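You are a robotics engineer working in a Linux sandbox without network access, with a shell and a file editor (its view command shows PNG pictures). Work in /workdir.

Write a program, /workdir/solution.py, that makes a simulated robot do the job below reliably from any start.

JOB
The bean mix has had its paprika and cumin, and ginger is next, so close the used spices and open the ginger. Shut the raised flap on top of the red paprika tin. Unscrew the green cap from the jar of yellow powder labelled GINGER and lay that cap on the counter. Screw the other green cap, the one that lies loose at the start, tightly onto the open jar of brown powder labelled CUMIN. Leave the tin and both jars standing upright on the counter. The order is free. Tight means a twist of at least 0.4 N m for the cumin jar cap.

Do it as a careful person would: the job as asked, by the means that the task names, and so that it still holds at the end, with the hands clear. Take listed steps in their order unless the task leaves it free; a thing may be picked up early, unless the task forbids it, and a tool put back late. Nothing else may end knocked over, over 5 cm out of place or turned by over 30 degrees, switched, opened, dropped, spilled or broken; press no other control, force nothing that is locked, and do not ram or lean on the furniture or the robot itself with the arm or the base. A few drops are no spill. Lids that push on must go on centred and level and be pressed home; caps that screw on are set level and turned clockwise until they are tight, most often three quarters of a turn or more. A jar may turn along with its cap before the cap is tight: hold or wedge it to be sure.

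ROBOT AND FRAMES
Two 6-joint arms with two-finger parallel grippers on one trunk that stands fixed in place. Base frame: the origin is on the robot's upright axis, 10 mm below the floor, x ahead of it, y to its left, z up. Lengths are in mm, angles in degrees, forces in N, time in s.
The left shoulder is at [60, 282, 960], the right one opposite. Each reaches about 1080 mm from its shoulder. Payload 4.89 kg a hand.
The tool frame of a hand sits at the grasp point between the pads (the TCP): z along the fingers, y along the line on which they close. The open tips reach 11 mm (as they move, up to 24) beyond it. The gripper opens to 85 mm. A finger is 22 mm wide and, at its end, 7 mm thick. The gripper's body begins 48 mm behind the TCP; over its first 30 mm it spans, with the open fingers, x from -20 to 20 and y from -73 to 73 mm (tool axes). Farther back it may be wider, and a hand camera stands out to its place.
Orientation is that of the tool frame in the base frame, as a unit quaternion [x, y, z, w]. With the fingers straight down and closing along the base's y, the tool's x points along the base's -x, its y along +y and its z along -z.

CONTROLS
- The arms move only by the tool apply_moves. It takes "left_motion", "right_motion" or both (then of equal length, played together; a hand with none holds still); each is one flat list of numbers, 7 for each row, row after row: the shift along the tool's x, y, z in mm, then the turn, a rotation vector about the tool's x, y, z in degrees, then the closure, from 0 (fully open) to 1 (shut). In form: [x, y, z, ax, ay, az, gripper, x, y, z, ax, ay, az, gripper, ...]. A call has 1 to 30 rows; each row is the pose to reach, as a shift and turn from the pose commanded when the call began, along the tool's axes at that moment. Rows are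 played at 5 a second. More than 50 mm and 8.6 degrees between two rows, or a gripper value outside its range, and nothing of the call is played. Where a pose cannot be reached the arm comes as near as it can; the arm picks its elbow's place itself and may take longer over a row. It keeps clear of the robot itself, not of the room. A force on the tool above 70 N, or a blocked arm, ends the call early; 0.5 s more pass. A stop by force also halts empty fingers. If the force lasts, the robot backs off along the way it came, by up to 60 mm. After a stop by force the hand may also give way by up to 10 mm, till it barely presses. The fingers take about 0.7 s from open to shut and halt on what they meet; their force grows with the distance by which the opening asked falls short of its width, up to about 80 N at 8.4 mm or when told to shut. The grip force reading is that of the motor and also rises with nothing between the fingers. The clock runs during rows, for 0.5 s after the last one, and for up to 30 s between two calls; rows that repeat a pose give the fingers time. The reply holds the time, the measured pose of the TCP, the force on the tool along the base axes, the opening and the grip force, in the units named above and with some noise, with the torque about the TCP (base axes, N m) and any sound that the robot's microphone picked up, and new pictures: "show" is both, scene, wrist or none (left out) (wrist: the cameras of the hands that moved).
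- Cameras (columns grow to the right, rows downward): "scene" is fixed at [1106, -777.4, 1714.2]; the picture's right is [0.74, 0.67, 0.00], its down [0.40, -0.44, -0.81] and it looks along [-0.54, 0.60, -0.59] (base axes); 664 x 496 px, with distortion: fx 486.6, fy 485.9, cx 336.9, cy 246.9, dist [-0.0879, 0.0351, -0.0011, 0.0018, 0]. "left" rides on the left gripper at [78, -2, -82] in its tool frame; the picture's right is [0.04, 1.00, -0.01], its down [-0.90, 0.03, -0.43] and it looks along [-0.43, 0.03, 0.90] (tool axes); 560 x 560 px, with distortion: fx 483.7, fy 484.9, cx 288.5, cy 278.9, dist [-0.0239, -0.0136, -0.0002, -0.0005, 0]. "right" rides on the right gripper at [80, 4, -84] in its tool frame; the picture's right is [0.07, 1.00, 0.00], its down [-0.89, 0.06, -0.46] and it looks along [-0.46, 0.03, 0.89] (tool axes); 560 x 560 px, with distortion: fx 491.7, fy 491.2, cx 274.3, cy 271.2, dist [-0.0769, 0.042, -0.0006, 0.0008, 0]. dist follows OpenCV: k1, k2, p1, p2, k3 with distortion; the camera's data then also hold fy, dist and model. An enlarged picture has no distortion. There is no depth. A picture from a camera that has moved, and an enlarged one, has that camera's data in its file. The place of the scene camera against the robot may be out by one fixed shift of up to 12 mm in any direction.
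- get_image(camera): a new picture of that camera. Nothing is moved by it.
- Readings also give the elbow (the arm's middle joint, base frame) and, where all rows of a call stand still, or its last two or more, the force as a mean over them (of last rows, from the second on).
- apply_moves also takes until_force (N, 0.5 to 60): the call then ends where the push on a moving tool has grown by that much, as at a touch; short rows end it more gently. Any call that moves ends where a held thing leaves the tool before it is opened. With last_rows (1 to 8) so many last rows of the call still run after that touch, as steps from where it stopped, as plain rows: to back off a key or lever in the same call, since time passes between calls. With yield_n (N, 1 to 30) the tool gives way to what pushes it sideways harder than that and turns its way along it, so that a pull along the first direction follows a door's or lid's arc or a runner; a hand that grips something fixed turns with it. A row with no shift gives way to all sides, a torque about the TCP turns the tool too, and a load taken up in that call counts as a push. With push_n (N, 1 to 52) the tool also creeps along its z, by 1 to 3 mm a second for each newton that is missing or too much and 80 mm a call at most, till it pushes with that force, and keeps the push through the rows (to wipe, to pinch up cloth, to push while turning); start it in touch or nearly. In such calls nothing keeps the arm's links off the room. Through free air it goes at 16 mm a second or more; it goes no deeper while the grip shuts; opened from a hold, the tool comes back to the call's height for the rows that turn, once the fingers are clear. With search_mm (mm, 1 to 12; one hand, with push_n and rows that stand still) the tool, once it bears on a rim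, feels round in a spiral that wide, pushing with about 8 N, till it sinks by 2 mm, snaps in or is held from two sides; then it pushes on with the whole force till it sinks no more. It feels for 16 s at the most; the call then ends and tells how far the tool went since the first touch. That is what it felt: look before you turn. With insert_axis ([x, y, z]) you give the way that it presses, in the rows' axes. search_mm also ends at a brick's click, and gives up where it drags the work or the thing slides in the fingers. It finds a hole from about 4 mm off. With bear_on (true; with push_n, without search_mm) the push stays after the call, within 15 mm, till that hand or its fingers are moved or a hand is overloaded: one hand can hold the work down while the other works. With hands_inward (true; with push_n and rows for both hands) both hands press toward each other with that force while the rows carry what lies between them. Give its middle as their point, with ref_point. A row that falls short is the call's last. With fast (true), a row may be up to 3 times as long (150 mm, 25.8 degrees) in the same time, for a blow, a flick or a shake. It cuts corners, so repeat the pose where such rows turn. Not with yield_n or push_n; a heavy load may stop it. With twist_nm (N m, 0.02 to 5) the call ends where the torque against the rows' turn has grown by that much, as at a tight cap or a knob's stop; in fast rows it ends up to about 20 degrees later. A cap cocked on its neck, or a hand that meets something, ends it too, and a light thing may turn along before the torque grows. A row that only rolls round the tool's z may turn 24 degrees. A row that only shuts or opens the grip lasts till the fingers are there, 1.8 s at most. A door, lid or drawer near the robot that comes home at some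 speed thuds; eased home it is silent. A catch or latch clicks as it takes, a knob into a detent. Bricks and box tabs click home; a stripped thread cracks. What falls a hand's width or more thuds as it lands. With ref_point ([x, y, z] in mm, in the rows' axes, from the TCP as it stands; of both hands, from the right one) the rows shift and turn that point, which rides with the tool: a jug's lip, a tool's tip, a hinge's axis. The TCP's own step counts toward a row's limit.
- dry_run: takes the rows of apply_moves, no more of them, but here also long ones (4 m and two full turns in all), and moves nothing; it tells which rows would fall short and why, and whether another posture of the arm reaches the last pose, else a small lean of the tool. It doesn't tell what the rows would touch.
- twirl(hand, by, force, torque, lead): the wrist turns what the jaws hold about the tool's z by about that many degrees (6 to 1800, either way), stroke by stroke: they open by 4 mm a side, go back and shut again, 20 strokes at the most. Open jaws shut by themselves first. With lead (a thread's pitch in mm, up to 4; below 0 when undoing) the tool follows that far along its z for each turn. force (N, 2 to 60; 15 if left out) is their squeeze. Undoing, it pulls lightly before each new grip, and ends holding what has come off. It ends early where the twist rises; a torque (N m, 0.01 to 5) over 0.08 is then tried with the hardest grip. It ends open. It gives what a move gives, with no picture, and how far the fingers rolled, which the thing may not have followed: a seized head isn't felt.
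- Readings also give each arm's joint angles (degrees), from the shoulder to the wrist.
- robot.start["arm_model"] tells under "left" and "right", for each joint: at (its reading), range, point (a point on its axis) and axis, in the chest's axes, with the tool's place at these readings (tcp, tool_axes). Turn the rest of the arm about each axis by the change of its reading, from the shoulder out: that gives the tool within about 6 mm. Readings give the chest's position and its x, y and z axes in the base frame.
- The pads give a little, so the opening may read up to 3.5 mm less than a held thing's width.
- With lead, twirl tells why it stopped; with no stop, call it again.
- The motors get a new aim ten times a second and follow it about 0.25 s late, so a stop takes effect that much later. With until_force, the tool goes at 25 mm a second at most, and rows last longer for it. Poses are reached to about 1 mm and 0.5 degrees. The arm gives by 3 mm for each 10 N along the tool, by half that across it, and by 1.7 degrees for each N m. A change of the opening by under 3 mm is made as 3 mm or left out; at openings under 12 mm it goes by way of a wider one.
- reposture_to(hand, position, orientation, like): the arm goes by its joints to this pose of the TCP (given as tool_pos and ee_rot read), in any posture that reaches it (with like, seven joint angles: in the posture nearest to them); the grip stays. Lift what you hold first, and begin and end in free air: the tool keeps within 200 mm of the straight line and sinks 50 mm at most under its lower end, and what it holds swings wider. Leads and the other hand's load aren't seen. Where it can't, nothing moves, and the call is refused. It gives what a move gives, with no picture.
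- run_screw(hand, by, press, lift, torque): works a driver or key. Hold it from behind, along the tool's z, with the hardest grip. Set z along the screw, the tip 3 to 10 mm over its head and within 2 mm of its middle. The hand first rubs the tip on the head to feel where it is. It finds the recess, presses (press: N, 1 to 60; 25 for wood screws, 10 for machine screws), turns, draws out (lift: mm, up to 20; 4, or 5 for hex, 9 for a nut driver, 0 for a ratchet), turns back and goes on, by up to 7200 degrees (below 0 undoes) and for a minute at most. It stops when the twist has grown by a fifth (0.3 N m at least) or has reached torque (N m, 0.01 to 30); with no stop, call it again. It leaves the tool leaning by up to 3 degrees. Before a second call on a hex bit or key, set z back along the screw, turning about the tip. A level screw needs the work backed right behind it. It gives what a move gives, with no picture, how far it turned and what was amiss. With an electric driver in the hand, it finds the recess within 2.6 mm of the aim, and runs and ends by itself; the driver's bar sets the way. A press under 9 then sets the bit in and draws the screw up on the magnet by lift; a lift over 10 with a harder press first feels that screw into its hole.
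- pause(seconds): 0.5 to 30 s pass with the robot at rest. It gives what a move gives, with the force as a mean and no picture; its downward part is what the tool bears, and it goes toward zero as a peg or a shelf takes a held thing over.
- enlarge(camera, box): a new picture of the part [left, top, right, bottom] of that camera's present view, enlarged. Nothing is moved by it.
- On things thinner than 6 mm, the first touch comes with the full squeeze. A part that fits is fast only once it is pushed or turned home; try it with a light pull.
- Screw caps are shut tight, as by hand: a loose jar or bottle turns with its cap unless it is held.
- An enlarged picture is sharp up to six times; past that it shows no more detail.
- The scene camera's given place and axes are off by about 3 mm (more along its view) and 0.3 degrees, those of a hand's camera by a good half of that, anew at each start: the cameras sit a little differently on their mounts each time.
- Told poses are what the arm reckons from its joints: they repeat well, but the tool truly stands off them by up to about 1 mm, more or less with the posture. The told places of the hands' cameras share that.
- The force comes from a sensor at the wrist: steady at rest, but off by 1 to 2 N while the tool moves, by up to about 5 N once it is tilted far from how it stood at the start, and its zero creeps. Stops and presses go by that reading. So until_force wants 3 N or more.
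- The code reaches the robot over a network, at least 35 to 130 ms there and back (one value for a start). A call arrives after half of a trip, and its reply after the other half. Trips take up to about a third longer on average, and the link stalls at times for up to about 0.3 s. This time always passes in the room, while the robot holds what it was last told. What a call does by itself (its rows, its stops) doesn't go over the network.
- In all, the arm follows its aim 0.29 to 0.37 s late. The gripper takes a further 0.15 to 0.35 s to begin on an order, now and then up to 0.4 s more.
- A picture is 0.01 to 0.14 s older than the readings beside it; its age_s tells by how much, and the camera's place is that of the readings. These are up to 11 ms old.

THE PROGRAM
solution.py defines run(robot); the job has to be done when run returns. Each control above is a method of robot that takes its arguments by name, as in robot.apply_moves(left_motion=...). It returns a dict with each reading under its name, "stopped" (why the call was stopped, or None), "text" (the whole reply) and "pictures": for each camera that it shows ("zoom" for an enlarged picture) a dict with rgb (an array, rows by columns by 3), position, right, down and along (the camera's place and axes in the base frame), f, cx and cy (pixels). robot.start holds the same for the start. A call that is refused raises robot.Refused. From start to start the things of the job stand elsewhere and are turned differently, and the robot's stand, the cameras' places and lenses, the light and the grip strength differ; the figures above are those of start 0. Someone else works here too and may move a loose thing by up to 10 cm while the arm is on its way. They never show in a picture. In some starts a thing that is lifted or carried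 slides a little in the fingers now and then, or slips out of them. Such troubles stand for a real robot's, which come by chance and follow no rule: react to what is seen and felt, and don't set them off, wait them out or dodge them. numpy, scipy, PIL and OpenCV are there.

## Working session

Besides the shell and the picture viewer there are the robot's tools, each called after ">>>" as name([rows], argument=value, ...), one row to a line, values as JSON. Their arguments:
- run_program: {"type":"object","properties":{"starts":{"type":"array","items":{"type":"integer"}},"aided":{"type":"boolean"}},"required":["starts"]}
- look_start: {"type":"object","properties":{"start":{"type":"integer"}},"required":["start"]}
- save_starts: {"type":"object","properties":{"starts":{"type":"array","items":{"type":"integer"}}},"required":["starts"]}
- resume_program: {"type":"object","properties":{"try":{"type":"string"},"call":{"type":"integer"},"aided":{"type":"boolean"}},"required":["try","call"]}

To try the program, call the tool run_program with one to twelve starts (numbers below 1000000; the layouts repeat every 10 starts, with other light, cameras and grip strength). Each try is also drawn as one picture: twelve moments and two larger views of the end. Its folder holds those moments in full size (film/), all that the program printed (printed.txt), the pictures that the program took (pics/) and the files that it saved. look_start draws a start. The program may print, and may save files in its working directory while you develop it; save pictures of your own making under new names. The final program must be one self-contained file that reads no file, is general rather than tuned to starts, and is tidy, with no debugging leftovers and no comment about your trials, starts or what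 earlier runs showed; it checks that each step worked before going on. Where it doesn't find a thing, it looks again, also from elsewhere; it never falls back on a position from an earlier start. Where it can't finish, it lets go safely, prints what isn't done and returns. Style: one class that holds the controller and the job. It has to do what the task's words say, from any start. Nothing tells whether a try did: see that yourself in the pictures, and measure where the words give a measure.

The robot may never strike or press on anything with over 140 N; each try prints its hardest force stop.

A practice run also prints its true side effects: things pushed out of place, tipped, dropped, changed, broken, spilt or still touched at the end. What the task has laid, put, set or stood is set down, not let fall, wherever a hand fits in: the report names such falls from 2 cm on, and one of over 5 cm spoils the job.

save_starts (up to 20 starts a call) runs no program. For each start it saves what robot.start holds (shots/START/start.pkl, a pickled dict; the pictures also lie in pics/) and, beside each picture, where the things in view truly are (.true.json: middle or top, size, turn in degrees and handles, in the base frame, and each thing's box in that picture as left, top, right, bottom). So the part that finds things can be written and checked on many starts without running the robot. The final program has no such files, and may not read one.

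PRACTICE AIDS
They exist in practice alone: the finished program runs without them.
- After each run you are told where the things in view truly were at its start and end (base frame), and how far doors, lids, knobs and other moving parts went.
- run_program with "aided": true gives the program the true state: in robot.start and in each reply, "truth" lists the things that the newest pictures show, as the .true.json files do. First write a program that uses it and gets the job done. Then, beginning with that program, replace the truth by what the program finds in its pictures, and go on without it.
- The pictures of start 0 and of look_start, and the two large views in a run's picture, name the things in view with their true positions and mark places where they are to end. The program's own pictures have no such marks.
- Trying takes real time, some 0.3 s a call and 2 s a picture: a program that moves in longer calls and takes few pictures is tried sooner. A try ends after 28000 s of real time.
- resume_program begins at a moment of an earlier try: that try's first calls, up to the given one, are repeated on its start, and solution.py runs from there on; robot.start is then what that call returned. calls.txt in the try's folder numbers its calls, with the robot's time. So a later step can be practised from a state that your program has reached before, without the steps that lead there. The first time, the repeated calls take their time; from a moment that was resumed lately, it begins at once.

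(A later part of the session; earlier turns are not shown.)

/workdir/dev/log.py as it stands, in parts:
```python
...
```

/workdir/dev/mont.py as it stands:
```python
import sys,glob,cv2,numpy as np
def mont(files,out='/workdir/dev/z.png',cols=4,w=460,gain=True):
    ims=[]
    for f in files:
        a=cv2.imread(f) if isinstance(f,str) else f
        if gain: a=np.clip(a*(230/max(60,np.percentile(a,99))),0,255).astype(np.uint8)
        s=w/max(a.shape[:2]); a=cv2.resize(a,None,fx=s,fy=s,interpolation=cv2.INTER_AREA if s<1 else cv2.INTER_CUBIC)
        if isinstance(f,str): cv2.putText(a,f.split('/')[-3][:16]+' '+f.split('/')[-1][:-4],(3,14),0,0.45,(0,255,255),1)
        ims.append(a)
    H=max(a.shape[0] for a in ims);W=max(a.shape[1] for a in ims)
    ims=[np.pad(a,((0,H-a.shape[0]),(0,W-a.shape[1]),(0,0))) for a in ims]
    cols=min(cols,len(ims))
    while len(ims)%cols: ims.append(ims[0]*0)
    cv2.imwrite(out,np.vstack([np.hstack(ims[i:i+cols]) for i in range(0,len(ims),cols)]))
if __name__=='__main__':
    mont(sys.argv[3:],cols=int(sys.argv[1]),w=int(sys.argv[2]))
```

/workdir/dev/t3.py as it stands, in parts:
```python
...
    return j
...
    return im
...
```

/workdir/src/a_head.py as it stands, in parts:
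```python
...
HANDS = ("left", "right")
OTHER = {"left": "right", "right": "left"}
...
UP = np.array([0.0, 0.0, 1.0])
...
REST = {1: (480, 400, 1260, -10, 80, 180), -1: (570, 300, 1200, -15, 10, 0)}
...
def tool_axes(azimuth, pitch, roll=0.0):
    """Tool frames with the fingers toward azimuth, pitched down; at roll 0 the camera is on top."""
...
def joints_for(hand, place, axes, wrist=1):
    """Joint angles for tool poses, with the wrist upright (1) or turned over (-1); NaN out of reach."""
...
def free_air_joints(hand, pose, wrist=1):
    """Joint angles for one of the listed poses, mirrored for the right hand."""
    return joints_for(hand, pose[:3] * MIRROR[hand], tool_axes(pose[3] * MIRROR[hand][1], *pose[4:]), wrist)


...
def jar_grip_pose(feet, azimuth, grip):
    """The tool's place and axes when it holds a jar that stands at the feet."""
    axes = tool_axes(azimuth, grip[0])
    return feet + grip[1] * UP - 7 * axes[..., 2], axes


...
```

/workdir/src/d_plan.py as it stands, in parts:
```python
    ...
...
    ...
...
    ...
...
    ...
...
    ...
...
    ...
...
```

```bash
        self.play({hand: np.zeros((2, 6))})

    def grasp(self, hand):
        """Shut the fingers on a jar or a cap, gently until they touch it."""
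        if self.width(hand) > 2 * JAR_RADIUS + 14:
            self.jaws(hand, 2 * JAR_RADIUS + 5)
        self.jaws(hand, 0)
        if not self.grips(hand):
            raise RuntimeError("the fingers did not get hold")

    def spin(self, hand):
        """How far the hand is rolled clockwise from the middle of its range."""
        return -MIRROR[hand][1] * self.joints(hand)[5]

    def roll(self, hand, by, step=20.0, lead=0.0, **options):
        """Roll a hand clockwise, following a thread of that lead; gives the reason for an early stop."""
        count = int(abs(by) / step) + 1
        for first in range(0, count, 30):
            angles = np.arange(1, min(30, count - first) + 1) * by / count
            stopped = self.play({hand: np.outer(angles, [0, 0, lead / 360, 0, 0, 1])}, **options)
            if stopped:
                return stopped
        return None

    def travel(self, hand, goal):
        """Bring an arm to these joint angles, round all that is in the way."""
        wrist = int(np.sign(goal[4]))
        if self.joints(hand)[4] * wrist < 0:
            self.travel(hand, free_air_joints(hand, REST[-wrist], -wrist))
            rest = free_air_joints(hand, REST[wrist], wrist)
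            place, axes, _ = arm_at(hand, rest)
            self.call("reposture_to", hand=hand, position=place.tolist(), like=np.insert(rest, 2, 0).tolist(),
                      orientation=Rotation.from_matrix(axes).as_quat().tolist())
            if self.joints(hand)[4] * wrist < 0:
                raise RuntimeError("the wrist did not turn over")
        self.swing({hand: self.route(hand, goal)}, step=18.0 if hand in self.lifted else 30.0)

EOF
cat > src/d_plan.py <<'EOF'

    # ------------------------------------------------------------------------------ planning

    def bulk(self, name):
        """Top and radius of an upright cylinder that holds a thing."""
        thing = self.things[name]
        if name == "tin":
            return thing["top"] + (5 if self.tin_shut() else 33) * UP, 36 * thing["scale"]
        return thing["top"], JAR_RADIUS * thing["scale"]

    def distance(self, points, ignore=None):
        """How far points are from the counter, the cupboards over it and all on it but one thing."""
        height, inland = points[..., 2] - self.counter, self.inland(points)
        cells = [(points[..., 0] - MAP_X[0]) / CELL, (points[..., 1] - MAP_Y[0]) / CELL, (height - MAP_H[0]) / LAYER]
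        gaps = [ndimage.map_coordinates(self.gaps, cells, order=1, mode="nearest"),
                np.maximum(height + 20, -inland - 40), np.maximum(220 - inland, 470 - height)]
        for name in self.things.keys() - {ignore}:
            top, radius = self.bulk(name)
            gaps.append(np.hypot(np.maximum(span(points - top) - radius, 0), np.maximum(points[..., 2] - top[2], 0)))
        return np.min(gaps, axis=0)

    def room(self, hand, joints, opening, ignore=None):
        """How much room an arm has at each set of joint angles; none where they are out of reach."""
        reached = np.isfinite(joints).all(-1)
        centres, radii = arm_balls(hand, joints[reached], opening, self.lifted.get(hand) == "cap")
        gaps = self.distance(centres, ignore)
        other = OTHER[hand]
        if other in self.way_out:
            for centre, radius in zip(*arm_balls(other, self.joints(other), self.width(other))):
                gaps = np.minimum(gaps, np.linalg.norm(centres - centre, axis=-1) - radius)
        room = np.full(reached.shape, -np.inf)
        room[reached] = (gaps - radii).min(-1)
        return room

    def route(self, hand, goal):
        """Joint angles to pass on a short way to the goal that keeps well off everything."""
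        def asides(joints):
            place, axes, _ = arm_at(hand, joints)
            back = unit((ARM_FOOT * MIRROR[hand] - place) * LEVEL)
            offsets = combinations((0, 40, 120, 260), (0, 50, 100, 160, 240))[1:] @ [back, UP]
            found = joints_for(hand, place + offsets, axes, np.sign(joints[4]))
            return [joints, *found[np.isfinite(found[:, 0])]]

        start, best = self.joints(hand), (-np.inf, None)
        routes = [[first, second, goal] for first in asides(start) for second in asides(goal)]
        paths = [spaced(hand, [start, *route], 8.0) for route in routes]
        for route, path in sorted(zip(routes, paths), key=lambda pair: len(pair[1])):
            room = self.room(hand, path, self.width(hand))
            growth = 1.5 * np.arange(len(path))
            spare = (room - np.minimum(30, np.minimum(room[0] + growth, room[-1] + growth[::-1]))).min()
            if spare > -2:
                return route
            if spare > best[0] and room.min() >= min(LEAST_ROOM, room[0] - 1, room[-1] - 1):
                best = spare, route
        if best[1] is None:
            raise RuntimeError("there is no free way for the arm")
        return best[1]

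    def cost_of(self, hand, places, axes, opening, ignore=None):
        """The toll of each of several ways to work: a list of places, passed with the same axes."""
        return toll(self.room(hand, joints_for(hand, places, axes[..., None, :, :]), opening, ignore).min(-1))

    def grip_costs(self, name, hand, grip, feet):
        """For a jar at each of the feet and each azimuth: what it costs to take or leave it, and to carry it past."""
        jar_room = self.distance(feet + 12 * UP, name) if False else None
        entering, passing = [], []
        free = np.min([self.clutter_distance(feet + h * UP, name) for h in (8, 50, 100)], axis=0) - JAR_RADIUS
        for azimuth in GRIP_AZIMUTHS:
            place, axes = jar_grip_pose(feet, azimuth, grip)
            joints = [joints_for(hand, place - d * axes[:, 2], axes, grip[2]) for d in np.linspace(0, JAR_STANDOFF, 4)]
            entering.append(toll(self.room(hand, np.array(joints), JAR_OPENING, name).min(0)))
            raised = joints_for(hand, place + CARRY_HEIGHT * UP, axes, grip[2])
            passing.append(toll(np.minimum(free, self.room(hand, raised, 2 * JAR_RADIUS, name))) / 4)
        overhang = 80 * ramp(self.inland(feet), JAR_RADIUS + 12, 10)
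        return np.dstack(entering), np.dstack(passing) + overhang[..., None]

    def station_costs(self, name, hand, feet):
        """What it costs a hand to turn the cap of a jar at each of the feet."""
        upright = tool_axes(0.0, 90.0, 180.0)
        joints = np.array([joints_for(hand, feet + (JAR_HEIGHT + h) * UP, upright) for h in (10, JAR_HOVER + 4)])
        spun = np.array([joints * [1, 1, 1, 1, 1, 0] + [0, 0, 0, 0, 0, roll] for roll in range(0, 360, 30)])
        cost = toll(self.room(hand, spun, CAP_OPENING, name).min((0, 1)))
        cost += 60 * ramp(np.nan_to_num(joints[1, ..., 2]), 30, 15) + 60 * ramp(self.inland(feet), 50, 30)
        if name == "cumin" and "cap" in self.things:
            cost += 400 * ramp(span(feet - self.things["cap"]["top"]), 110, 60)
        return cost

    def plan_hold(self, name, holders):
        """How to get a jar held where the other hand can turn its cap, or else nearer to that.

        Gives the hand, its grip, the jar's feet and the hand's azimuths on the way, and whether that ends it.
        """
        foot = self.things[name]["top"] * LEVEL + self.counter * UP
        feet = foot + np.stack(np.meshgrid(np.arange(-260.0, 81, 10), np.arange(-400.0, 401, 10), 0, indexing="ij"), -1)[:, :, 0]
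        here = span(feet - foot) == 0
        moved = np.where(here, 0, np.where(self.inland(feet) > JAR_RADIUS + 8, 150, np.inf))
        stations = {hand: self.station_costs(name, OTHER[hand], feet) + moved for hand in holders}
        costs = {(hand, SIDE_GRIP): self.grip_costs(name, hand, SIDE_GRIP, feet) for hand in holders}

        def plan(hand, grip, ending, final):
            entering, passing = costs.get((hand, grip)) or self.grip_costs(name, hand, grip, feet)
            cost, path = cheapest_path(np.where(here[..., None], entering, np.inf), passing, entering + ending[..., None])
            return cost, hand, grip, feet[path[:, 0], path[:, 1]], GRIP_AZIMUTHS[path[:, 2]], final

        plans = [plan(hand, SIDE_GRIP, stations[hand], True) for hand in holders]
        if min(p[0] for p in plans) > 900:
            ready = np.min([stations[hand] + 2 * costs[hand, SIDE_GRIP][0].min(-1) for hand in holders], axis=0)
            plans += [plan(hand, grip, np.where(here, np.inf, ready + extra), False)
                      for hand in HANDS for grip, extra in ((SIDE_GRIP, 500), (STEEP_GRIP, 700))]
        best = min(plans, key=lambda p: p[0])
        if np.isinf(best[0]):
            raise RuntimeError(f"no hand has room to hold the {name}")
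        return best[1:]

    def plan_pick(self, hand, pitches):
        """Cost, place and axes of the best grip of a hand on the loose cap."""
        top = self.things["cap"]["top"]
        azimuth, pitch = combinations(np.arange(0.0, 360, 10), pitches).T
        axes = tool_axes(azimuth, pitch)
        places = top * LEVEL + (self.counter + 3 + lowest_tip(axes, 2 * JAR_RADIUS))[:, None] * UP
        ways = places[:, None] + np.linspace(0, CAP_STANDOFF, 4)[:, None] * UP
        costs = self.cost_of(hand, ways, axes, CAP_OPENING, "cap") + 2 * (90 - pitch)
        costs += np.abs(np.nan_to_num(joints_for(hand, places, axes)[:, 5])) / 10
        return costs.min(), places[costs.argmin()], axes[costs.argmin()]

    def plan_lay(self, hand):
        """Place and axes at which the hand lays a cap on a free spot nearby."""
        place, axes = self.pose(hand)
        spots = combinations(place[0] + np.arange(-250, 151, 16), place[1] + np.arange(-320, 321, 16), [self.counter])
        handy = [joints_for(h, spots + 100 * UP, tool_axes(0.0, 90.0, 180.0))[:, 0] for h in HANDS]
        spots = spots[(self.inland(spots) > JAR_RADIUS + 10) & np.isfinite(handy).any(0)]
        turned = Rotation.from_rotvec(np.outer(np.arange(-160, 180, 20), UP), degrees=True).as_matrix() @ axes
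        places = spots + (3 + lowest_tip(axes, 2 * JAR_RADIUS)) * UP
        ways = places[:, None, None] + np.linspace(0, CAP_STANDOFF, 3)[:, None] * UP
        costs = self.cost_of(hand, ways, turned, CAP_OPENING) + np.abs(np.arange(-160, 180, 20)) / 10
        costs += (toll(self.clutter_distance(spots + 4 * UP) - JAR_RADIUS - 10) + span(spots - place) / 4
                  + 60 * ramp(self.inland(spots), 70, 30))[:, None]
        if not np.isfinite(costs).any():
            raise RuntimeError("there is no free spot for the cap")
        spot, turn = np.unravel_index(costs.argmin(), costs.shape)
        return places[spot], turned[turn]

    def plan_flap(self):
        """The hand, its axes and its places: over the tin, along the flap's arc, and ready to press it."""
        def leading_tip(way):
            corners = combinations((-11, 11), (-7, 7), [tip_length(0)]) @ np.swapaxes(axes, 1, 2)
            weights = np.exp(corners @ unit(way) / 1.5)[..., None]
            return (weights * corners).sum(1, keepdims=True) / weights.sum(1, keepdims=True)

        tin = self.things["tin"]
        sift = heading(tin["yaw"])
        hinge = tin["top"] + 4 * sift + 2 * UP
        azimuth, pitch, roll = combinations(range(-60, 61, 15), range(40, 91, 10), range(0, 360, 15)).T
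        axes = tool_axes(azimuth, pitch, roll)
        arc = hinge + FLAP_ARC @ [sift, UP] - leading_tip(sift - UP)
        press = hinge + 16 * sift + 11 * UP - leading_tip(0.2 * sift - UP)
        ways = np.hstack([arc[:, :1] - CAP_STANDOFF * axes[:, None, :, 2], arc, press])
        awkward = 2 * (90 - pitch) + 40 * np.abs(axes[..., 0] @ sift) - 30 * axes[:, 2, 0]
        costs = np.array([self.cost_of(hand, ways, axes, 0, "tin") + awkward for hand in HANDS])
        if np.isinf(costs.min()):
            raise RuntimeError("no hand has room to shut the flap")
        hand, best = np.unravel_index(costs.argmin(), costs.shape)
        return HANDS[hand], axes[best], ways[best]
EOF
python - <<'EOF'
s=open('src/d_plan.py').read()
a=s.index('    def distance(');b=s.index('    def room(')
s=s[:a]+'''    def distance(self, points, ignore=None):
        """How far points are from all that stands on the counter, one thing of the job left out."""
        cells = (points - [MAP_X[0], MAP_Y[0], self.counter + MAP_H[0]]) / [CELL, CELL, LAYER]
        gaps = ndimage.map_coordinates(self.gaps, np.moveaxis(cells, -1, 0), order=1, mode="nearest")
        for name in self.things.keys() - {ignore}:
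            top, radius = self.bulk(name)
            beside, above = np.maximum(span(points - top) - radius, 0), np.maximum(points[..., 2] - top[2], 0)
            gaps = np.minimum(gaps, np.hypot(beside, above))
        return gaps

'''+s[b:]
s=s.replace('''        gaps = self.distance(centres, ignore)
''','''        height, inland = centres[..., 2] - self.counter, self.inland(centres)
        counter = np.maximum(height + 3 * (height - radii) + 20, -inland - 40)  # its top is known well: less will do
        cupboards = np.maximum(220 - inland, 470 - height)
        gaps = np.min([self.distance(centres, ignore), counter, cupboards], axis=0)
''').replace("self.clutter_distance","self.distance").replace("        jar_room = self.distance(feet + 12 * UP, name) if False else None\n","")
s=s.replace("free = np.min([self.distance(feet + h * UP, name) for h in (8, 50, 100)], axis=0) - JAR_RADIUS","free = self.distance(feet + 4 * UP, name) - JAR_RADIUS")
open('src/d_plan.py','w').write(s)
s=open('src/a_head.py').read()
s=s.replace("from scipy.spatial.distance import cdist\n","")
s=s.replace("LEAST_ROOM = 3.0\n","""CARRY_HEIGHT = 8.0
LEAST_ROOM = 3.0

# The fingertip's way over the flap's back: toward the holes and up, from the hinge.
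FLAP_ARC = np.array([[-18, 24], [-12, 24], [-7, 24], [-2, 24], [2, 23.5], [6, 22], [9, 20], [12, 17.5], [14, 14.5], [16, 11]])
""")
s=s.replace('''def joints_for(''','''def lowest_tip(axes, opening):
    """How far the lowest corner of a fingertip lies under the TCP, with the fingers closing level."""
    return 11 * np.abs(axes[..., 2, 0]) - tip_length(opening) * axes[..., 2, 2]


def joints_for(''')
open('src/a_head.py','w').write(s)
EOF
cat > src/e_job.py <<'EOF'

    # ------------------------------------------------------------------------------ handling

    def withdraw(self, hand):
        """Set down what a hand bears, let go, back off and go to rest."""
        if hand in self.lifted and self.grips(hand):
            if self.lifted[hand] == "cap":
                self.lay_cap(hand, *self.plan_lay(hand))
            else:
                self.touch_down(hand, 2 * CARRY_HEIGHT)
        self.lifted.pop(hand, None)
        if self.grips(hand):
            self.jaws(hand, CAP_OPENING if self.joints(hand)[4] > 0 else JAR_OPENING)
        self.back_off(hand)
        self.travel(hand, free_air_joints(hand, REST[1]))
        self.jaws(hand, 85)

    def back_off(self, hand):
        if hand in self.way_out:
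            place, axes = self.pose(hand)
            self.glide(hand, place - self.way_out.pop(hand) * axes[:, 2])

    def hold_jar(self, name, holders):
        """Get a jar held by one of the holders; gives that hand, or None if the jar was only moved for that."""
        hand, grip, feet, azimuths, final = self.plan_hold(name, holders)
        places, axes = jar_grip_pose(feet, azimuths, grip)
        self.jaws(hand, JAR_OPENING)
        self.travel(hand, joints_for(hand, places[0] - JAR_STANDOFF * axes[0, :, 2], axes[0], grip[2]))
        self.confirm(name, [self.look(hand)])
        self.reach_in(hand, places[0], axes[0])
        self.grasp(hand)
        if len(places) > 1:
            self.lifted[hand] = name
            places = places + CARRY_HEIGHT * UP
            if (self.glide(hand, places[0], step=3.0) or self.follow({hand: (places, axes)})
                    or self.touch_down(hand, 2 * CARRY_HEIGHT) is None or not self.grips(hand)):
                raise RuntimeError(f"the {name} was not brought to its place")
            del self.lifted[hand]
            self.things[name]["top"] = self.things[name]["top"] + feet[-1] - feet[0]
            if not final:
                return None
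            self.jaws(hand, 2 * JAR_RADIUS + 12)
            self.glide(hand, places[-1] - CARRY_HEIGHT * UP, axes[-1])
            self.grasp(hand)
        self.confirm(name, [self.look(hand)])
        return hand

    def hover(self, hand, name):
        """Bring a hand upright over a held jar, rolled so that it has room; gives its place and axes."""
        thing = self.things[name]
        place = thing["top"] + (JAR_HOVER - CAP_TIGHT * (thing["lid"] == "cap")) * UP
        joints = joints_for(hand, place, tool_axes(np.arange(0.0, 360, 15), 90.0))
        costs = np.abs(joints[:, 5] - self.joints(hand)[5]) / 20 - np.minimum(self.room(hand, joints, self.width(hand), name), 30)
        if np.isnan(costs).all():
            raise RuntimeError(f"the {name} is out of reach")
        self.travel(hand, joints[np.nanargmin(costs)])

    def sight(self, hand, name):
        """Centre a hand over a held jar; in views from three rolls the camera's own errors cancel."""
        self.jaws(hand, CAP_OPENING)
        self.hover(hand, name)
        views = []
        for spin in np.array([120, 0, -120]) * (1 if self.spin(hand) > 0 else -1):
            self.roll(hand, spin - self.spin(hand))
            views.append(self.look(hand))
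        self.things[name]["top"][:2] = self.confirm(name, views)[:2]

    def upright(self, hand):
        """The exactly upright axes nearest to those of a hand."""
        return tool_axes(azimuth_of(self.pose(hand)[1][:, 0]), 90.0)

    def pick_cap(self, hand, pitches):
        """Take the loose cap off the counter; gives the TCP's height over its lower rim."""
        cost, place, axes = self.plan_pick(hand, pitches)
        if np.isinf(cost):
            raise RuntimeError("there is no room to take the cap")
        self.jaws(hand, CAP_OPENING)
        self.travel(hand, joints_for(hand, place + CAP_STANDOFF * UP, axes))
        place[:2] = self.confirm("cap", [self.look(hand)])[:2]
        self.reach_in(hand, place, axes)
        touch = self.touch_down(hand, 14)
        if touch is None:
            raise RuntimeError("the counter was not felt beside the cap")
        place[2] = touch[2] + 3.5 + lowest_tip(axes, 2 * JAR_RADIUS) - lowest_tip(axes, CAP_OPENING)
        self.glide(hand, place, axes)
        self.grasp(hand)
        self.lifted[hand] = "cap"
        del self.things["cap"]
        height = self.pose(hand)[0][2] - self.counter
        self.back_off(hand)
        return height

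    def lay_cap(self, hand, place, axes):
        self.back_off(hand)
        self.travel(hand, joints_for(hand, place + CAP_STANDOFF * UP, axes))
        self.way_out[hand] = CAP_STANDOFF
        if not self.glide(hand, place + 8 * UP, axes, step=5.0, until_force=6) and self.touch_down(hand, 20) is None:
            raise RuntimeError("the counter was not felt under the cap")
        del self.lifted[hand]
        self.jaws(hand, CAP_OPENING)

    def regrip(self, hand, name, spin):
        """Let go of a jar's cap, roll to that spin and take it again."""
        self.jaws(hand, 2 * JAR_RADIUS + 11)
        self.roll(hand, spin - self.spin(hand))
        self.glide(hand, np.append(self.things[name]["top"][:2], self.pose(hand)[0][2]), self.upright(hand))
        self.grasp(hand)

    def unscrew(self, hand, name):
        """Unscrew the cap of a held jar and lift it off; gives the TCP's height over its lower rim."""
        jar = self.things[name]
        over_top = tip_length(2 * JAR_RADIUS) - 11
        self.reach_in(hand, jar["top"] + over_top * UP, self.upright(hand))
        for stroke in range(5):
            self.regrip(hand, name, 160)
            self.roll(hand, -30, step=4.0, lead=THREAD_PITCH)
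            self.roll(hand, -290, step=15.0, lead=THREAD_PITCH)
            place = self.pose(hand)[0]
            if stroke and not self.glide(hand, place + 14 * UP, step=1.5, until_force=10):
                break
            self.glide(hand, place)
        else:
            raise RuntimeError(f"the cap of the {name} does not come off")
        self.lifted[hand] = "cap"
        self.way_out[hand] = 6.0
        jar.update(lid="sifter", top=jar["top"] - CAP_TIGHT * UP)
        if not self.grips(hand):
            raise RuntimeError("the cap slipped out")
        return over_top + CAP_HEIGHT

    def seat_cap(self, hand, name, height):
        """Set the held cap level on the thread of a held jar."""
        jar = self.things[name]
        seat = jar["top"] + (height - CAP_HEIGHT + CAP_SEATED) * UP
        self.glide(hand, seat + 16 * UP, self.upright(hand), step=3.0)
        self.way_out[hand] = 22.0
        touch = self.touch_down(hand, 22)
        if touch is not None and touch[2] > seat[2] + 3:
            self.play({hand: np.zeros((2, 6))}, push_n=10, search_mm=4)
        if not self.grips(hand) or abs(self.pose(hand)[0][2] - seat[2]) > 4:
            raise RuntimeError("the cap did not go onto the neck")
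        del self.lifted[hand]
        jar.update(lid="cap", top=jar["top"] + CAP_TIGHT * UP)

    def tighten(self, hand, name):
        """Turn the seated cap clockwise until the wrist feels that it is tight."""
        for stroke in range(3):
            self.regrip(hand, name, -165)
            idle = self.now[hand + "_torque"][2]
            if stroke == 0 and self.roll(hand, 220, step=10.0, lead=THREAD_PITCH, twist_nm=0.3):
                break
            if self.roll(hand, 140 - self.spin(hand), step=3.0, lead=THREAD_PITCH, twist_nm=0.3):
                break
        for _ in range(20):
            self.play({hand: np.tile([0, 0, 0, 0, 0, 1.2], (3, 1))})
            if abs(self.now[hand + "_torque"][2] - idle) >= TIGHT:
                return
        raise RuntimeError("the cap did not get tight")

    # ------------------------------------------------------------------------------ the job

    def need(self, name):
        if name not in self.things:
            raise RuntimeError(f"the {name} is not in sight")
        return self.things[name]

    def shut_tin(self):
        self.need("tin")
        self.flap_pressed = False
        hand, axes, places = self.plan_flap()
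        self.jaws(hand, 0)
        self.travel(hand, joints_for(hand, places[0], axes))
        self.confirm("tin", [self.look(hand)])
        self.reach_in(hand, places[1], axes)
        self.heard = ""
        self.follow({hand: (places[2:], np.tile(axes, (len(places) - 2, 1, 1)))}, until_force=15)
        for force in (12, 30, 50):
            if self.touch_down(hand, 14 + force / 3, force) is None:
                raise RuntimeError("the flap was not felt")
            self.glide(hand, places[-1], axes)
            if "click" in self.heard:
                break
        self.flap_pressed = True

    def close_cumin(self):
        self.cumin_tight = False
        capped = self.need("cumin")["lid"] == "cap"
        if not capped:
            self.need("cap")
        holders = [OTHER[hand] for hand in HANDS if capped or np.isfinite(self.plan_pick(hand, [90])[0])]
        if not holders:
            hand = min(HANDS, key=lambda h: self.plan_pick(h, SLANTS)[0])
            self.pick_cap(hand, SLANTS)
            return
        holder = self.hold_jar("cumin", holders)
        if holder is None:
            return
        hand = OTHER[holder]
        self.sight(hand, "cumin")
        height = self.unscrew(hand, "cumin") if capped else self.pick_cap(hand, [90])
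        self.hover(hand, "cumin")
        self.seat_cap(hand, "cumin", height)
        self.tighten(hand, "cumin")
        self.withdraw(hand)
        self.confirm("cumin", [self.look(holder)])
        self.cumin_tight = True

    def open_ginger(self):
        if self.need("ginger")["lid"] != "cap":
            self.need("cap")
        holder = self.hold_jar("ginger", HANDS)
        if holder is None:
            return
        hand = OTHER[holder]
        self.sight(hand, "ginger")
        spot = self.plan_lay(hand)
        self.unscrew(hand, "ginger")
        self.lay_cap(hand, *spot)

    def shows(self, name, lid):
        return name in self.things and self.things[name]["lid"] == lid

    def tin_shut(self):
        return self.flap_pressed and self.shows("tin", "tin") and self.things["tin"]["holes"] < 0.09

    def undone(self):
        """The parts of the job that the last survey does not show done, with the steps that do them."""
        parts = (("shut the paprika tin", self.shut_tin, self.tin_shut()),
                 ("close the cumin jar", self.close_cumin, self.cumin_tight and self.shows("cumin", "cap")),
                 ("open the ginger jar", self.open_ginger, self.shows("ginger", "sifter") and self.shows("cap", "cap")))
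        return {words: step for words, step, done in parts if not done}

    def attempt(self, step, *arguments):
        try:
            step(*arguments)
        except (RuntimeError, self.robot.Refused) as trouble:
            print(f"{step.__name__}: {trouble}")

    def work(self):
        tries = collections.Counter()
        for offset in itertools.cycle(SURVEY_OFFSETS):
            self.attempt(self.survey, offset)
            left = [(words, step) for words, step in self.undone().items() if tries[words] < MOST_TRIES]
            if not left:
                break
            words, step = left[0]
            tries[words] += 1
            self.attempt(step)
            for hand in sorted(HANDS, key=lambda h: -self.joints(h)[4]):
                self.attempt(self.withdraw, hand)
        print("Not done: " + ", ".join(self.undone()) if self.undone() else "All done.")


def run(robot):
    SpiceJob(robot).work()
EOF
python - <<'EOF'
s=open('src/a_head.py').read()
s=s.replace("import itertools","import collections\nimport itertools")
s=s.replace("\n# The mapped part","SURVEY_OFFSETS = ((0, 0, 0), (-15, 25, 10), (-20, -25, 5))\n\n# The mapped part")
s=s.replace("LEAST_ROOM = 3.0\n","LEAST_ROOM = 3.0\nSLANTS = (75, 60, 45)  # pitches at which a cap is fetched from too far for an upright hand\nMOST_TRIES = 5\n")
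open('src/a_head.py','w').write(s)
EOF
cat > build.sh <<'EOF'
#!/bin/bash
cd /workdir
cat src/a_head.py src/b_ctl.py src/c_see.py src/d_plan.py src/e_job.py > solution.py
[ -n "$1" ] && cat dev/log.py >> solution.py
[ -n "$2" ] && cat $2 >> solution.py
python -c "import ast;ast.parse(open('solution.py').read())" && wc -l solution.py
EOF
chmod +x build.sh
cat > dev/log.py <<'EOF'


# ---- dev logging
import sys as _sys, pickle as _pk, time as _time
np.set_printoptions(precision=1, suppress=True, linewidth=220)
_LOG = open("log.txt", "w"); _SH = []
def _log(*a): print(*a, file=_LOG, flush=True)
def _stack():
    f, n = _sys._getframe(2), []
    while f and f.f_code.co_name not in ("attempt", "work", "run"):
        if not f.f_code.co_name.startswith(("_", "<")): n.append(f.f_code.co_name)
        f = f.f_back
    return "/".join(x for x in n[::-1] if x not in ("play", "follow"))
_call0, _look0, _fit0, _survey0, _hold0, _att0 = SpiceJob.call, SpiceJob.look, fit_lid, SpiceJob.survey, SpiceJob.plan_hold, SpiceJob.attempt
_N = [0]
def _call(self, control, **kw):
    r = _call0(self, control, **kw); n = self.now; st = _stack(); _N[0] += 1
    ex = [l for l in n["text"].split("\n") if l and not l.startswith(("left_", "right_", "chest", "time_s", "left joints", "right joints"))]
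    for h in HANDS:
        if (h + "_motion" in kw or kw.get("hand") == h) and ("survey" not in st or r):
            _log(f"{_N[0]:3d} {n['time_s']:6.1f} {st} {h[0]}", n[h + "_tool_pos"], "F", n[h + "_contact_force"], "Tz", n[h + "_torque"][2], "w", n[h + "_grip_width"], "q6", n[h + "_joint angles"][6], " | ".join(ex)[:260])
    return r
def _look(self, hand):
    v = _look0(self, hand); _N[0] += 1; v["n"] = _N[0]
    if "survey" not in _stack() or _N[0] < 40:
        _SH.append({**{k: v[k] for k in ("hand", "K", "told", "eye", "axes", "n")}, "rgb": v["rgb"].round().astype(np.uint8), "seen": v["seen"] > 0, "tag": _stack(), "pose": self.pose(hand), "width": self.width(hand),
                "other": self.pose(OTHER[hand]), "counter": self.counter, "edge": self.edge, "cast": dict(self.cast), "things": _pk.loads(_pk.dumps(self.things))})
    return v
def fit_lid(kind, views, pose, spread, *a, **k):
    p, e = _fit0(kind, views, pose, spread, *a, **k)
    _log("      fit", _stack(), kind, [v.get("n") for v in views][:3], "at", p[:4], "shift", (p - pose)[:3], "scale %.3f" % p[4], "ev", [round(float(x), 2) for x in e])
    return p, e
def survey(self, offset):
    t = _time.time(); _survey0(self, offset)
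    _log("SURVEY", _N[0], self.now["time_s"], "counter %.1f" % self.counter, "edge %.0f %.3f" % self.edge, {k: v["lid"] for k, v in self.things.items()}, "real %.0f" % (_time.time() - t))
    H = (self.gaps == 0).sum(-1) * LAYER
    _pk.dump(dict(H=H.astype(np.float32), things=self.things, counter=self.counter, edge=self.edge), open("map%03d.pkl" % _N[0], "wb"))
def _hold(self, name, holders):
    t = _time.time(); r = _hold0(self, name, holders)
    _log("PLAN", name, r[0], r[1], r[2][0], r[3][0], "->", r[2][-1], r[3][-1], len(r[3]), r[4], "real %.0f" % (_time.time() - t))
    return r
def print(*a, **k):
    import builtins
    builtins.print(*a, **k)
    if "file" not in k: _log("PRINT", *a)
SpiceJob.call, SpiceJob.look, SpiceJob.survey, SpiceJob.plan_hold = _call, _look, survey, _hold
def run(robot):
    try: SpiceJob(robot).work()
    finally: _pk.dump(_SH, open("views.pkl", "wb"))
EOF
cat > dev/t3.py <<'EOF'
import sys,glob,pickle,time,os; sys.path.insert(0,'dev')
from mont import mont
exec(compile(''.join(open(f).read() for f in sorted(glob.glob('src/*.py'))),'solution.py','exec'))
np.set_printoptions(precision=1,suppress=True,linewidth=200)
class R:
    start={}
    def get_image(s,camera): return {'pictures':{camera:s.s}}
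def setj(j,h,q,w=85):
    p,a,_=arm_at(h,q); j.now.update({h+'_joint angles':np.insert(q,2,0),h+'_tool_pos':p,h+'_ee_rot':Rotation.from_matrix(a).as_quat(),h+'_grip_width':w})
def load(d):
    r=R();j=SpiceJob(r);V=[]
    for s in pickle.load(open(d+'/shots.pkl','rb')):
        r.s=s;j.now=s['read'];V.append(j.look(s['cam']))
    j.find_edge(V)
    for v in V:j.mark_outlines(v)
    j.calibrate(V);j.find_edge(V);j.find_things(V);j.map_clutter(V)
    return j
def frommap(f):
    m=pickle.load(open(f,'rb'));j=SpiceJob(R());j.now={};j.things=m['things'];j.counter=m['counter'];j.edge=m['edge']
    j.gaps=ndimage.distance_transform_edt(MAP_H>m['H'][...,None],sampling=(CELL,CELL,LAYER))
    for h in HANDS:setj(j,h,free_air_joints(h,REST[1]))
    return j
def px(p): return int((MAP_Y[-1]-p[1])/2),int((MAP_X[-1]-p[0])/2)
def draw(j):
    H=(j.gaps==0).sum(-1)*LAYER
    im=cv2.applyColorMap(np.clip(H*0.75+20,0,255).astype(np.uint8),cv2.COLORMAP_JET);im[H==0]=0;im[j.inland(MAP_XY)<0]=60
    im=cv2.resize(im[::-1,::-1],None,fx=2,fy=2,interpolation=0)
    for n in j.things:
        t,r=j.bulk(n);cv2.circle(im,px(t),int(r/2),{'cap':(0,255,0),'tin':(0,0,255),'ginger':(0,255,255),'cumin':(40,120,200)}[n],-1)
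    return im
def drawarm(im,h,q,w,col):
    for c,r in zip(*arm_balls(h,q,w)): cv2.circle(im,px(c),int(r/2),col,1)
if __name__=='__main__':
    for o in SURVEY_OFFSETS:
        for row in SURVEY:
            for p in row: assert np.isfinite(free_air_joints('left',np.add(p,[*o,0,0,0]))).all(),(o,p)
    print(free_air_joints('left',REST[1]),free_air_joints('right',REST[-1],-1))
    out=[]
    for d in sorted(glob.glob('runs/006_start*')):
        j=load(d);H=(j.gaps==0).sum(-1)*LAYER
        pickle.dump(dict(H=H,things=j.things,counter=j.counter,edge=j.edge),open(d+'/map.pkl','wb'))
        print(d,{k:v['lid'] for k,v in j.things.items()});out.append(draw(j))
    mont(out,cols=3,w=640,gain=False)
EOF
./build.sh && python dev/t3.py
```

```text
1117 solution.py
[-18.8 -16.3  89.2  81.7  85.2 -28.5] [-16.2 -16.2 110.3  -7.5 -59.3  -6. ]
runs/006_start20 {'cap': 'cap', 'ginger': 'cap', 'tin': 'tin', 'cumin': 'sifter'}
runs/006_start21 {'cap': 'cap', 'cumin': 'sifter', 'ginger': 'cap', 'tin': 'tin'}
runs/006_start22 {'cap': 'cap', 'cumin': 'sifter', 'tin': 'tin', 'ginger': 'cap'}
runs/006_start23 {'cap': 'cap', 'tin': 'tin', 'ginger': 'cap', 'cumin': 'sifter'}
runs/006_start24 {'ginger': 'cap', 'cumin': 'sifter', 'tin': 'tin', 'cap': 'cap'}
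runs/006_start25 {'cap': 'cap', 'ginger': 'cap', 'tin': 'tin', 'cumin': 'sifter'}
runs/006_start26 {'tin': 'tin', 'cap': 'cap', 'cumin': 'sifter', 'ginger': 'cap'}
runs/006_start27 {'ginger': 'cap', 'cap': 'cap', 'cumin': 'sifter', 'tin': 'tin'}
runs/006_start28 {'ginger': 'cap', 'cap': 'cap', 'tin': 'tin', 'cumin': 'sifter'}
runs/006_start29 {'cap': 'cap', 'ginger': 'cap', 'cumin': 'sifter', 'tin': 'tin'}
```

```bash
cd /workdir && cat > dev/t4.py <<'EOF'
import sys; sys.path.insert(0,'dev')
from t3 import *
out=[]
for f in sys.argv[1:]:
    j=frommap(f); im=draw(j); print(f)
    def show(t,*a): print('  ',*a,'%.1fs'%(time.time()-t))
    try:
        t=time.time();h,a,p=j.plan_flap(); q=joints_for(h,p[0],a); r=j.route(h,q); show(t,'flap',h,'pitch',round(np.degrees(np.arcsin(-a[2,2]))),q,j.room(h,q[None],0,'tin'))
    except RuntimeError as e: print('   FAIL',e)
    j.flap_pressed=True;j.things['tin']['holes']=0
    holders=[OTHER[h] for h in HANDS if np.isfinite(j.plan_pick(h,[90])[0])]
    for name,hs,col in (('cumin',holders,(200,200,255)),('ginger',HANDS,(200,255,200))):
      for k in range(2):
        try:
            t=time.time();h,g,feet,az,final=j.plan_hold(name,hs)
            P,A=jar_grip_pose(feet,az,g); Q=joints_for(h,P,A,g[2])
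            show(t,name,h,g,feet[0][:2],az[0],feet[-1][:2],az[-1],len(az),final,j.room(h,Q,70,name)[[0,-1]],j.room(h,Q,46,name).min().round())
            drawarm(im,h,Q[0],70,col); cv2.polylines(im,[np.array([px(x) for x in feet])],False,(255,255,255),2)
            setj(j,h,free_air_joints(h,REST[g[2]],g[2]),70); t=time.time(); j.route(h,joints_for(h,P[0]-85*A[0,:,2],A[0],g[2])); 
            j.things[name]['top']=j.things[name]['top']+feet[-1]-feet[0]
            if final:
                setj(j,h,Q[-1],46); j.way_out[h]=85;o=OTHER[h]
                if name=='cumin': print('     pick cost',j.plan_pick(o,[90])[0].round()); del j.things['cap']
                else:
                    setj(j,o,joints_for(o,j.things[name]['top']+35*UP,tool_axes(0.,90.,180.)),62); t=time.time(); show(t,'  lay',j.plan_lay(o)[0])
                j.way_out={}
                break
        except RuntimeError as e: print('   FAIL',name,e);break
    out.append(im)
mont(out,cols=3,w=640,gain=False)
EOF
python dev/t4.py runs/006_start2*/map.pkl
```

```text
runs/006_start20/map.pkl
   flap right pitch 90 [   4.4   49.2   27.1   76.3   90.  -130.6] [33.2] 0.2s
   cumin left (50.0, 66.0, 1) [901.3 215.9] 21.0 [751.3 335.9] 21.0 19 False [69.1 59.4] 53.0 5.8s
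   cumin right (10.0, 50.0, -1) [751.3 335.9] 35.0 [751.3 335.9] 35.0 1 True [44.9 44.9] 49.0 1.5s
     pick cost 17.0
   ginger right (10.0, 50.0, -1) [748.9  74. ] 63.0 [748.9  74. ] 63.0 1 True [56.8 56.8] 57.0 3.1s
     lay [834.9 154.  933.1] 0.4s
runs/006_start21/map.pkl
   flap right pitch 80 [ -2.2  42.1  44.4  93.3  82.7 118.3] [53.1] 0.2s
   cumin right (10.0, 50.0, -1) [809.3  20.5] -28.0 [809.3  20.5] -28.0 1 True [56.8 56.8] 57.0 1.6s
     pick cost 7.0
   ginger left (10.0, 50.0, -1) [ 851.5 -109.2] 7.0 [ 851.5 -109.2] 7.0 1 True [44.1 44.1] 50.0 2.7s
     lay [ 793.5 -365.2  917.5] 0.4s
runs/006_start22/map.pkl
   flap right pitch 80 [ -1.3  37.9  50.8  98.3  87.2 134. ] [45.] 0.2s
   cumin right (10.0, 50.0, -1) [868.9 -29.9] -28.0 [798.9  40.1] -21.0 10 True [24.5 43.2] 24.0 1.4s
     pick cost 13.0
   ginger left (10.0, 50.0, -1) [727.3 -74.2] -21.0 [727.3 -74.2] -21.0 1 True [56.8 56.8] 57.0 2.8s
     lay [ 797.3 -154.2  926.3] 0.4s
runs/006_start23/map.pkl
   flap right pitch 90 [-1.6 48.7 29.7 78.4 90.  28.4] [47.9] 0.1s
   cumin right (10.0, 50.0, -1) [779.8 -52.2] -28.0 [799.8  17.8] -28.0 8 True [56.8 56.8] 57.0 1.7s
     pick cost 2.0
   ginger left (10.0, 50.0, -1) [ 866.6 -121.6] 0.0 [ 836.6 -121.6] 0.0 4 True [48.7 47.5] 49.0 2.6s
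     lay [ 810.6 -377.6  921.5] 0.3s
runs/006_start24/map.pkl
   flap right pitch 90 [ -0.5  48.5  28.3  76.8  90.  164.5] [31.5] 0.1s
   cumin right (10.0, 50.0, -1) [807.8  98.7] 21.0 [807.8  58.7] 21.0 5 True [56.8 56.8] 51.0 1.5s
     pick cost 3.0
   ginger left (10.0, 50.0, -1) [898.2 -87.5] 0.0 [ 828.2 -117.5] 0.0 8 True [56.8 56.8] 57.0 2.5s
     lay [ 786.2 -357.5  933.4] 0.4s
runs/006_start25/map.pkl
   flap right pitch 70 [  4.1  53.2  26.6  95.2  77.1 140.9] [70.9] 0.1s
   cumin right (10.0, 50.0, -1) [937.4  89.7] 14.0 [837.4 129.7] 14.0 11 True [10.9 56.8] 18.0 1.2s
     pick cost 3.0
   ginger left (10.0, 50.0, -1) [958.4  10.5] 7.0 [818.4 -79.5] 7.0 15 True [44.5 56.8] 44.0 2.1s
     lay [ 856.4 -239.5  927. ] 0.2s
runs/006_start26/map.pkl
   flap right pitch 60 [  17.6   56.7   24.3   95.9  116.4 -150.9] [56.4] 0.1s
   cumin right (10.0, 50.0, -1) [914.1 118.2] 14.0 [844.1 138.2] 14.0 8 True [45.7 56.8] 46.0 1.2s
     pick cost 4.0
   ginger left (10.0, 50.0, -1) [796.9 -30. ] -21.0 [796.9 -30. ] -21.0 1 True [56.8 56.8] 57.0 2.9s
     lay [ 818.9 -142.   916.1] 0.2s
runs/006_start27/map.pkl
   flap right pitch 70 [ -3.7  56.1  20.5  85.7  72.2 117.8] [56.6] 0.1s
   cumin left (50.0, 66.0, 1) [953.5 135.2] -49.0 [823.5 275.2] -49.0 24 False [39.2 93.1] 25.0 4.9s
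   cumin right (10.0, 50.0, -1) [823.5 275.2] 35.0 [823.5 275.2] 35.0 1 True [45.4 45.4] 47.0 1.5s
     pick cost 18.0
   ginger left (10.0, 50.0, -1) [ 865.  -110.3] 0.0 [ 845.  -130.3] 0.0 3 True [37.  56.8] 43.0 2.6s
     lay [ 867.  -338.3  922.7] 0.2s
runs/006_start28/map.pkl
   flap right pitch 70 [  8.2  57.9  16.6  82.2 108.5 -38. ] [61.9] 0.1s
   cumin right (10.0, 50.0, -1) [804.3 111. ] 35.0 [804.3 111. ] 35.0 1 True [56.8 56.8] 57.0 1.7s
     pick cost 25.0
   ginger left (10.0, 50.0, -1) [ 842.9 -142. ] -49.0 [ 842.9 -142. ] -49.0 1 True [56.8 56.8] 57.0 2.7s
     lay [ 816.9 -286.   921.7] 0.3s
runs/006_start29/map.pkl
   flap right pitch 90 [ -0.4  52.4  21.9  74.3  90.  134.6] [27.5] 0.1s
   cumin right (10.0, 50.0, -1) [897.7 -79.1] -28.0 [797.7  20.9] -28.0 11 True [24.4 56.8] 30.0 1.5s
     pick cost 2.0
   ginger left (10.0, 50.0, -1) [ 820.5 -166.1] -28.0 [ 820.5 -166.1] -28.0 1 True [48.4 48.4] 49.0 2.7s
     lay [ 794.5 -374.1  927.8] 0.4s
```

View /workdir/dev/z.png

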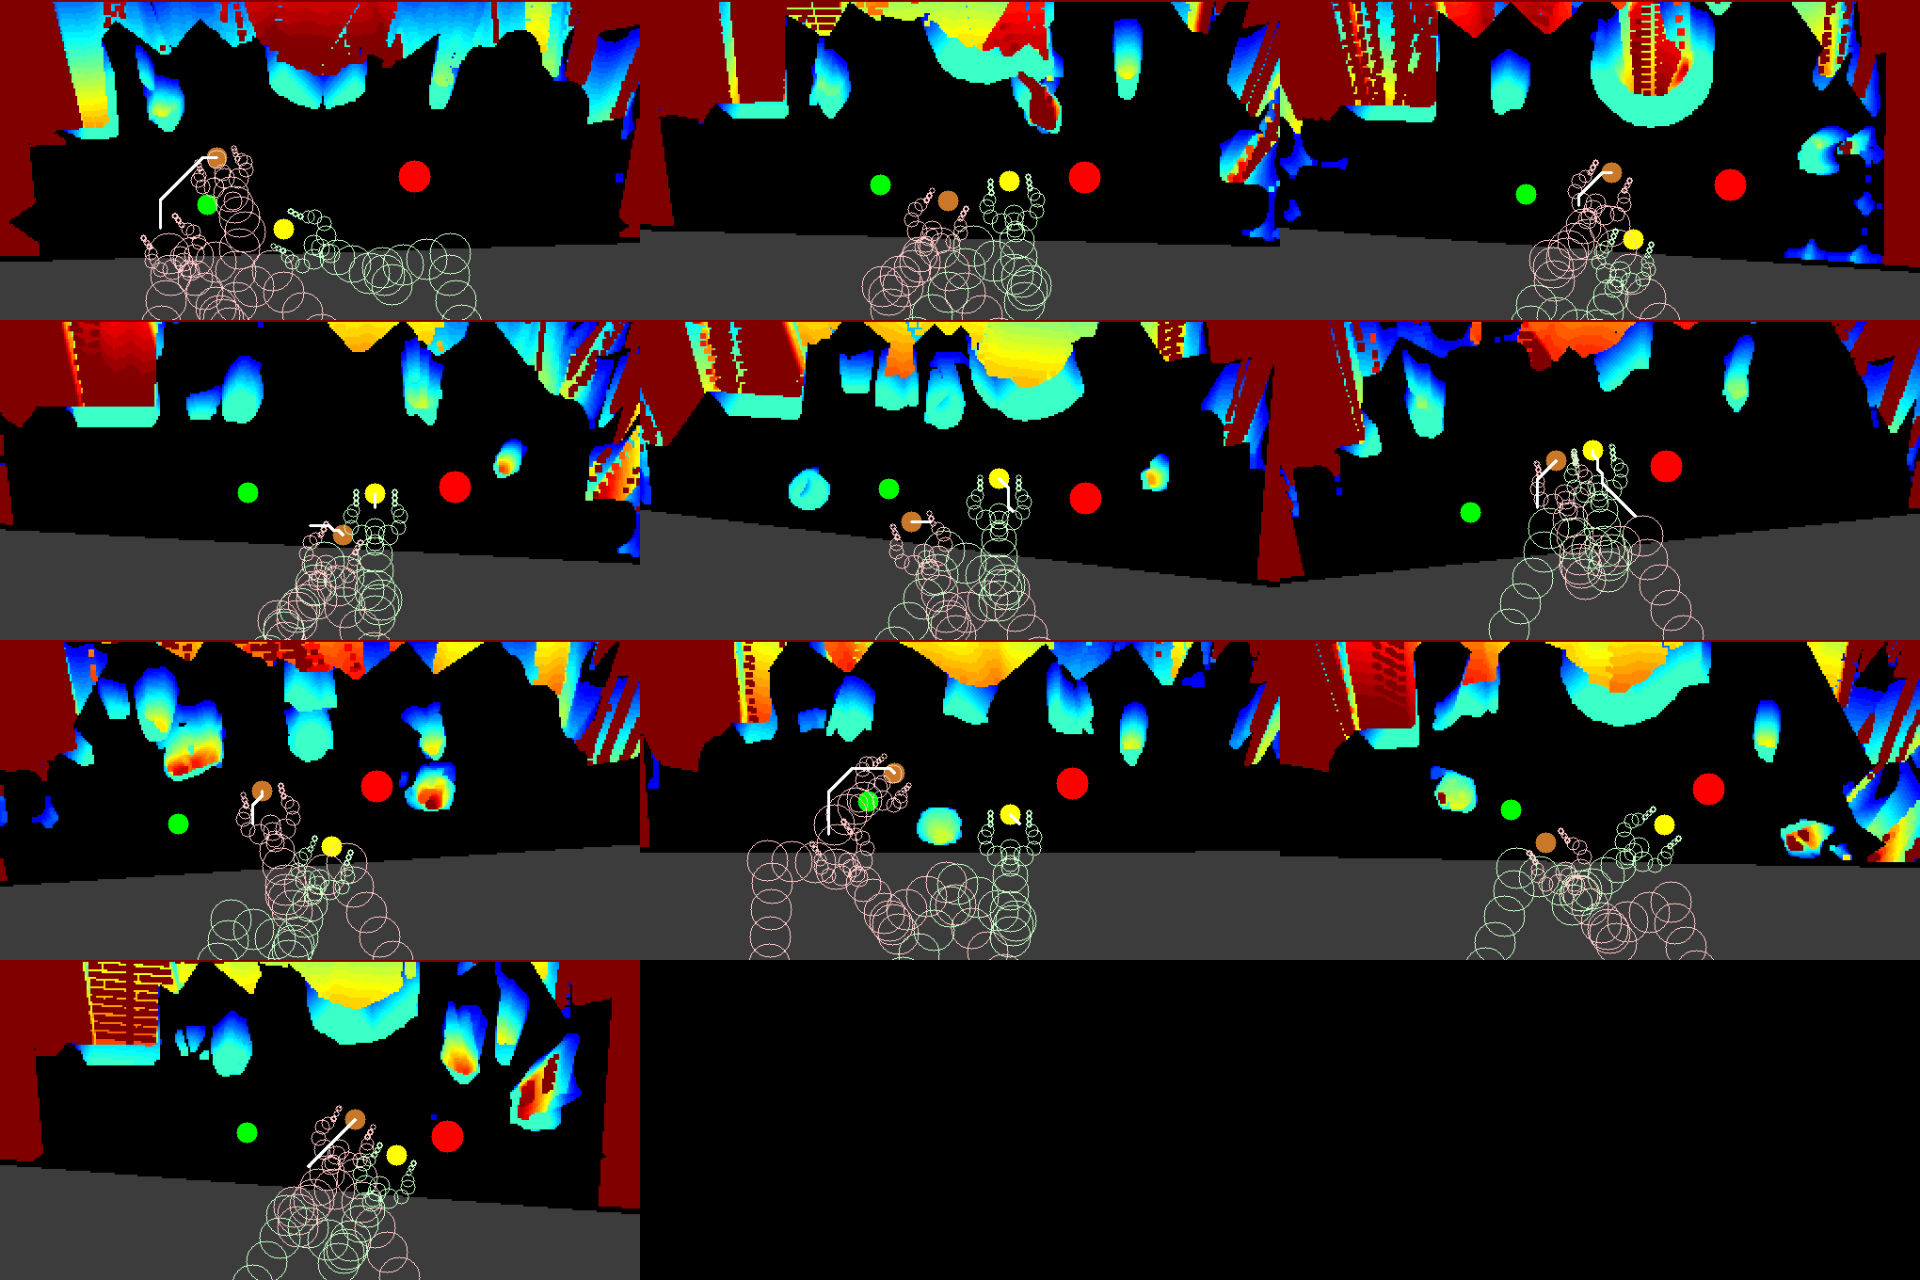

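```bash
cd /workdir
./build.sh dev
```

```text
1166 solution.py
```

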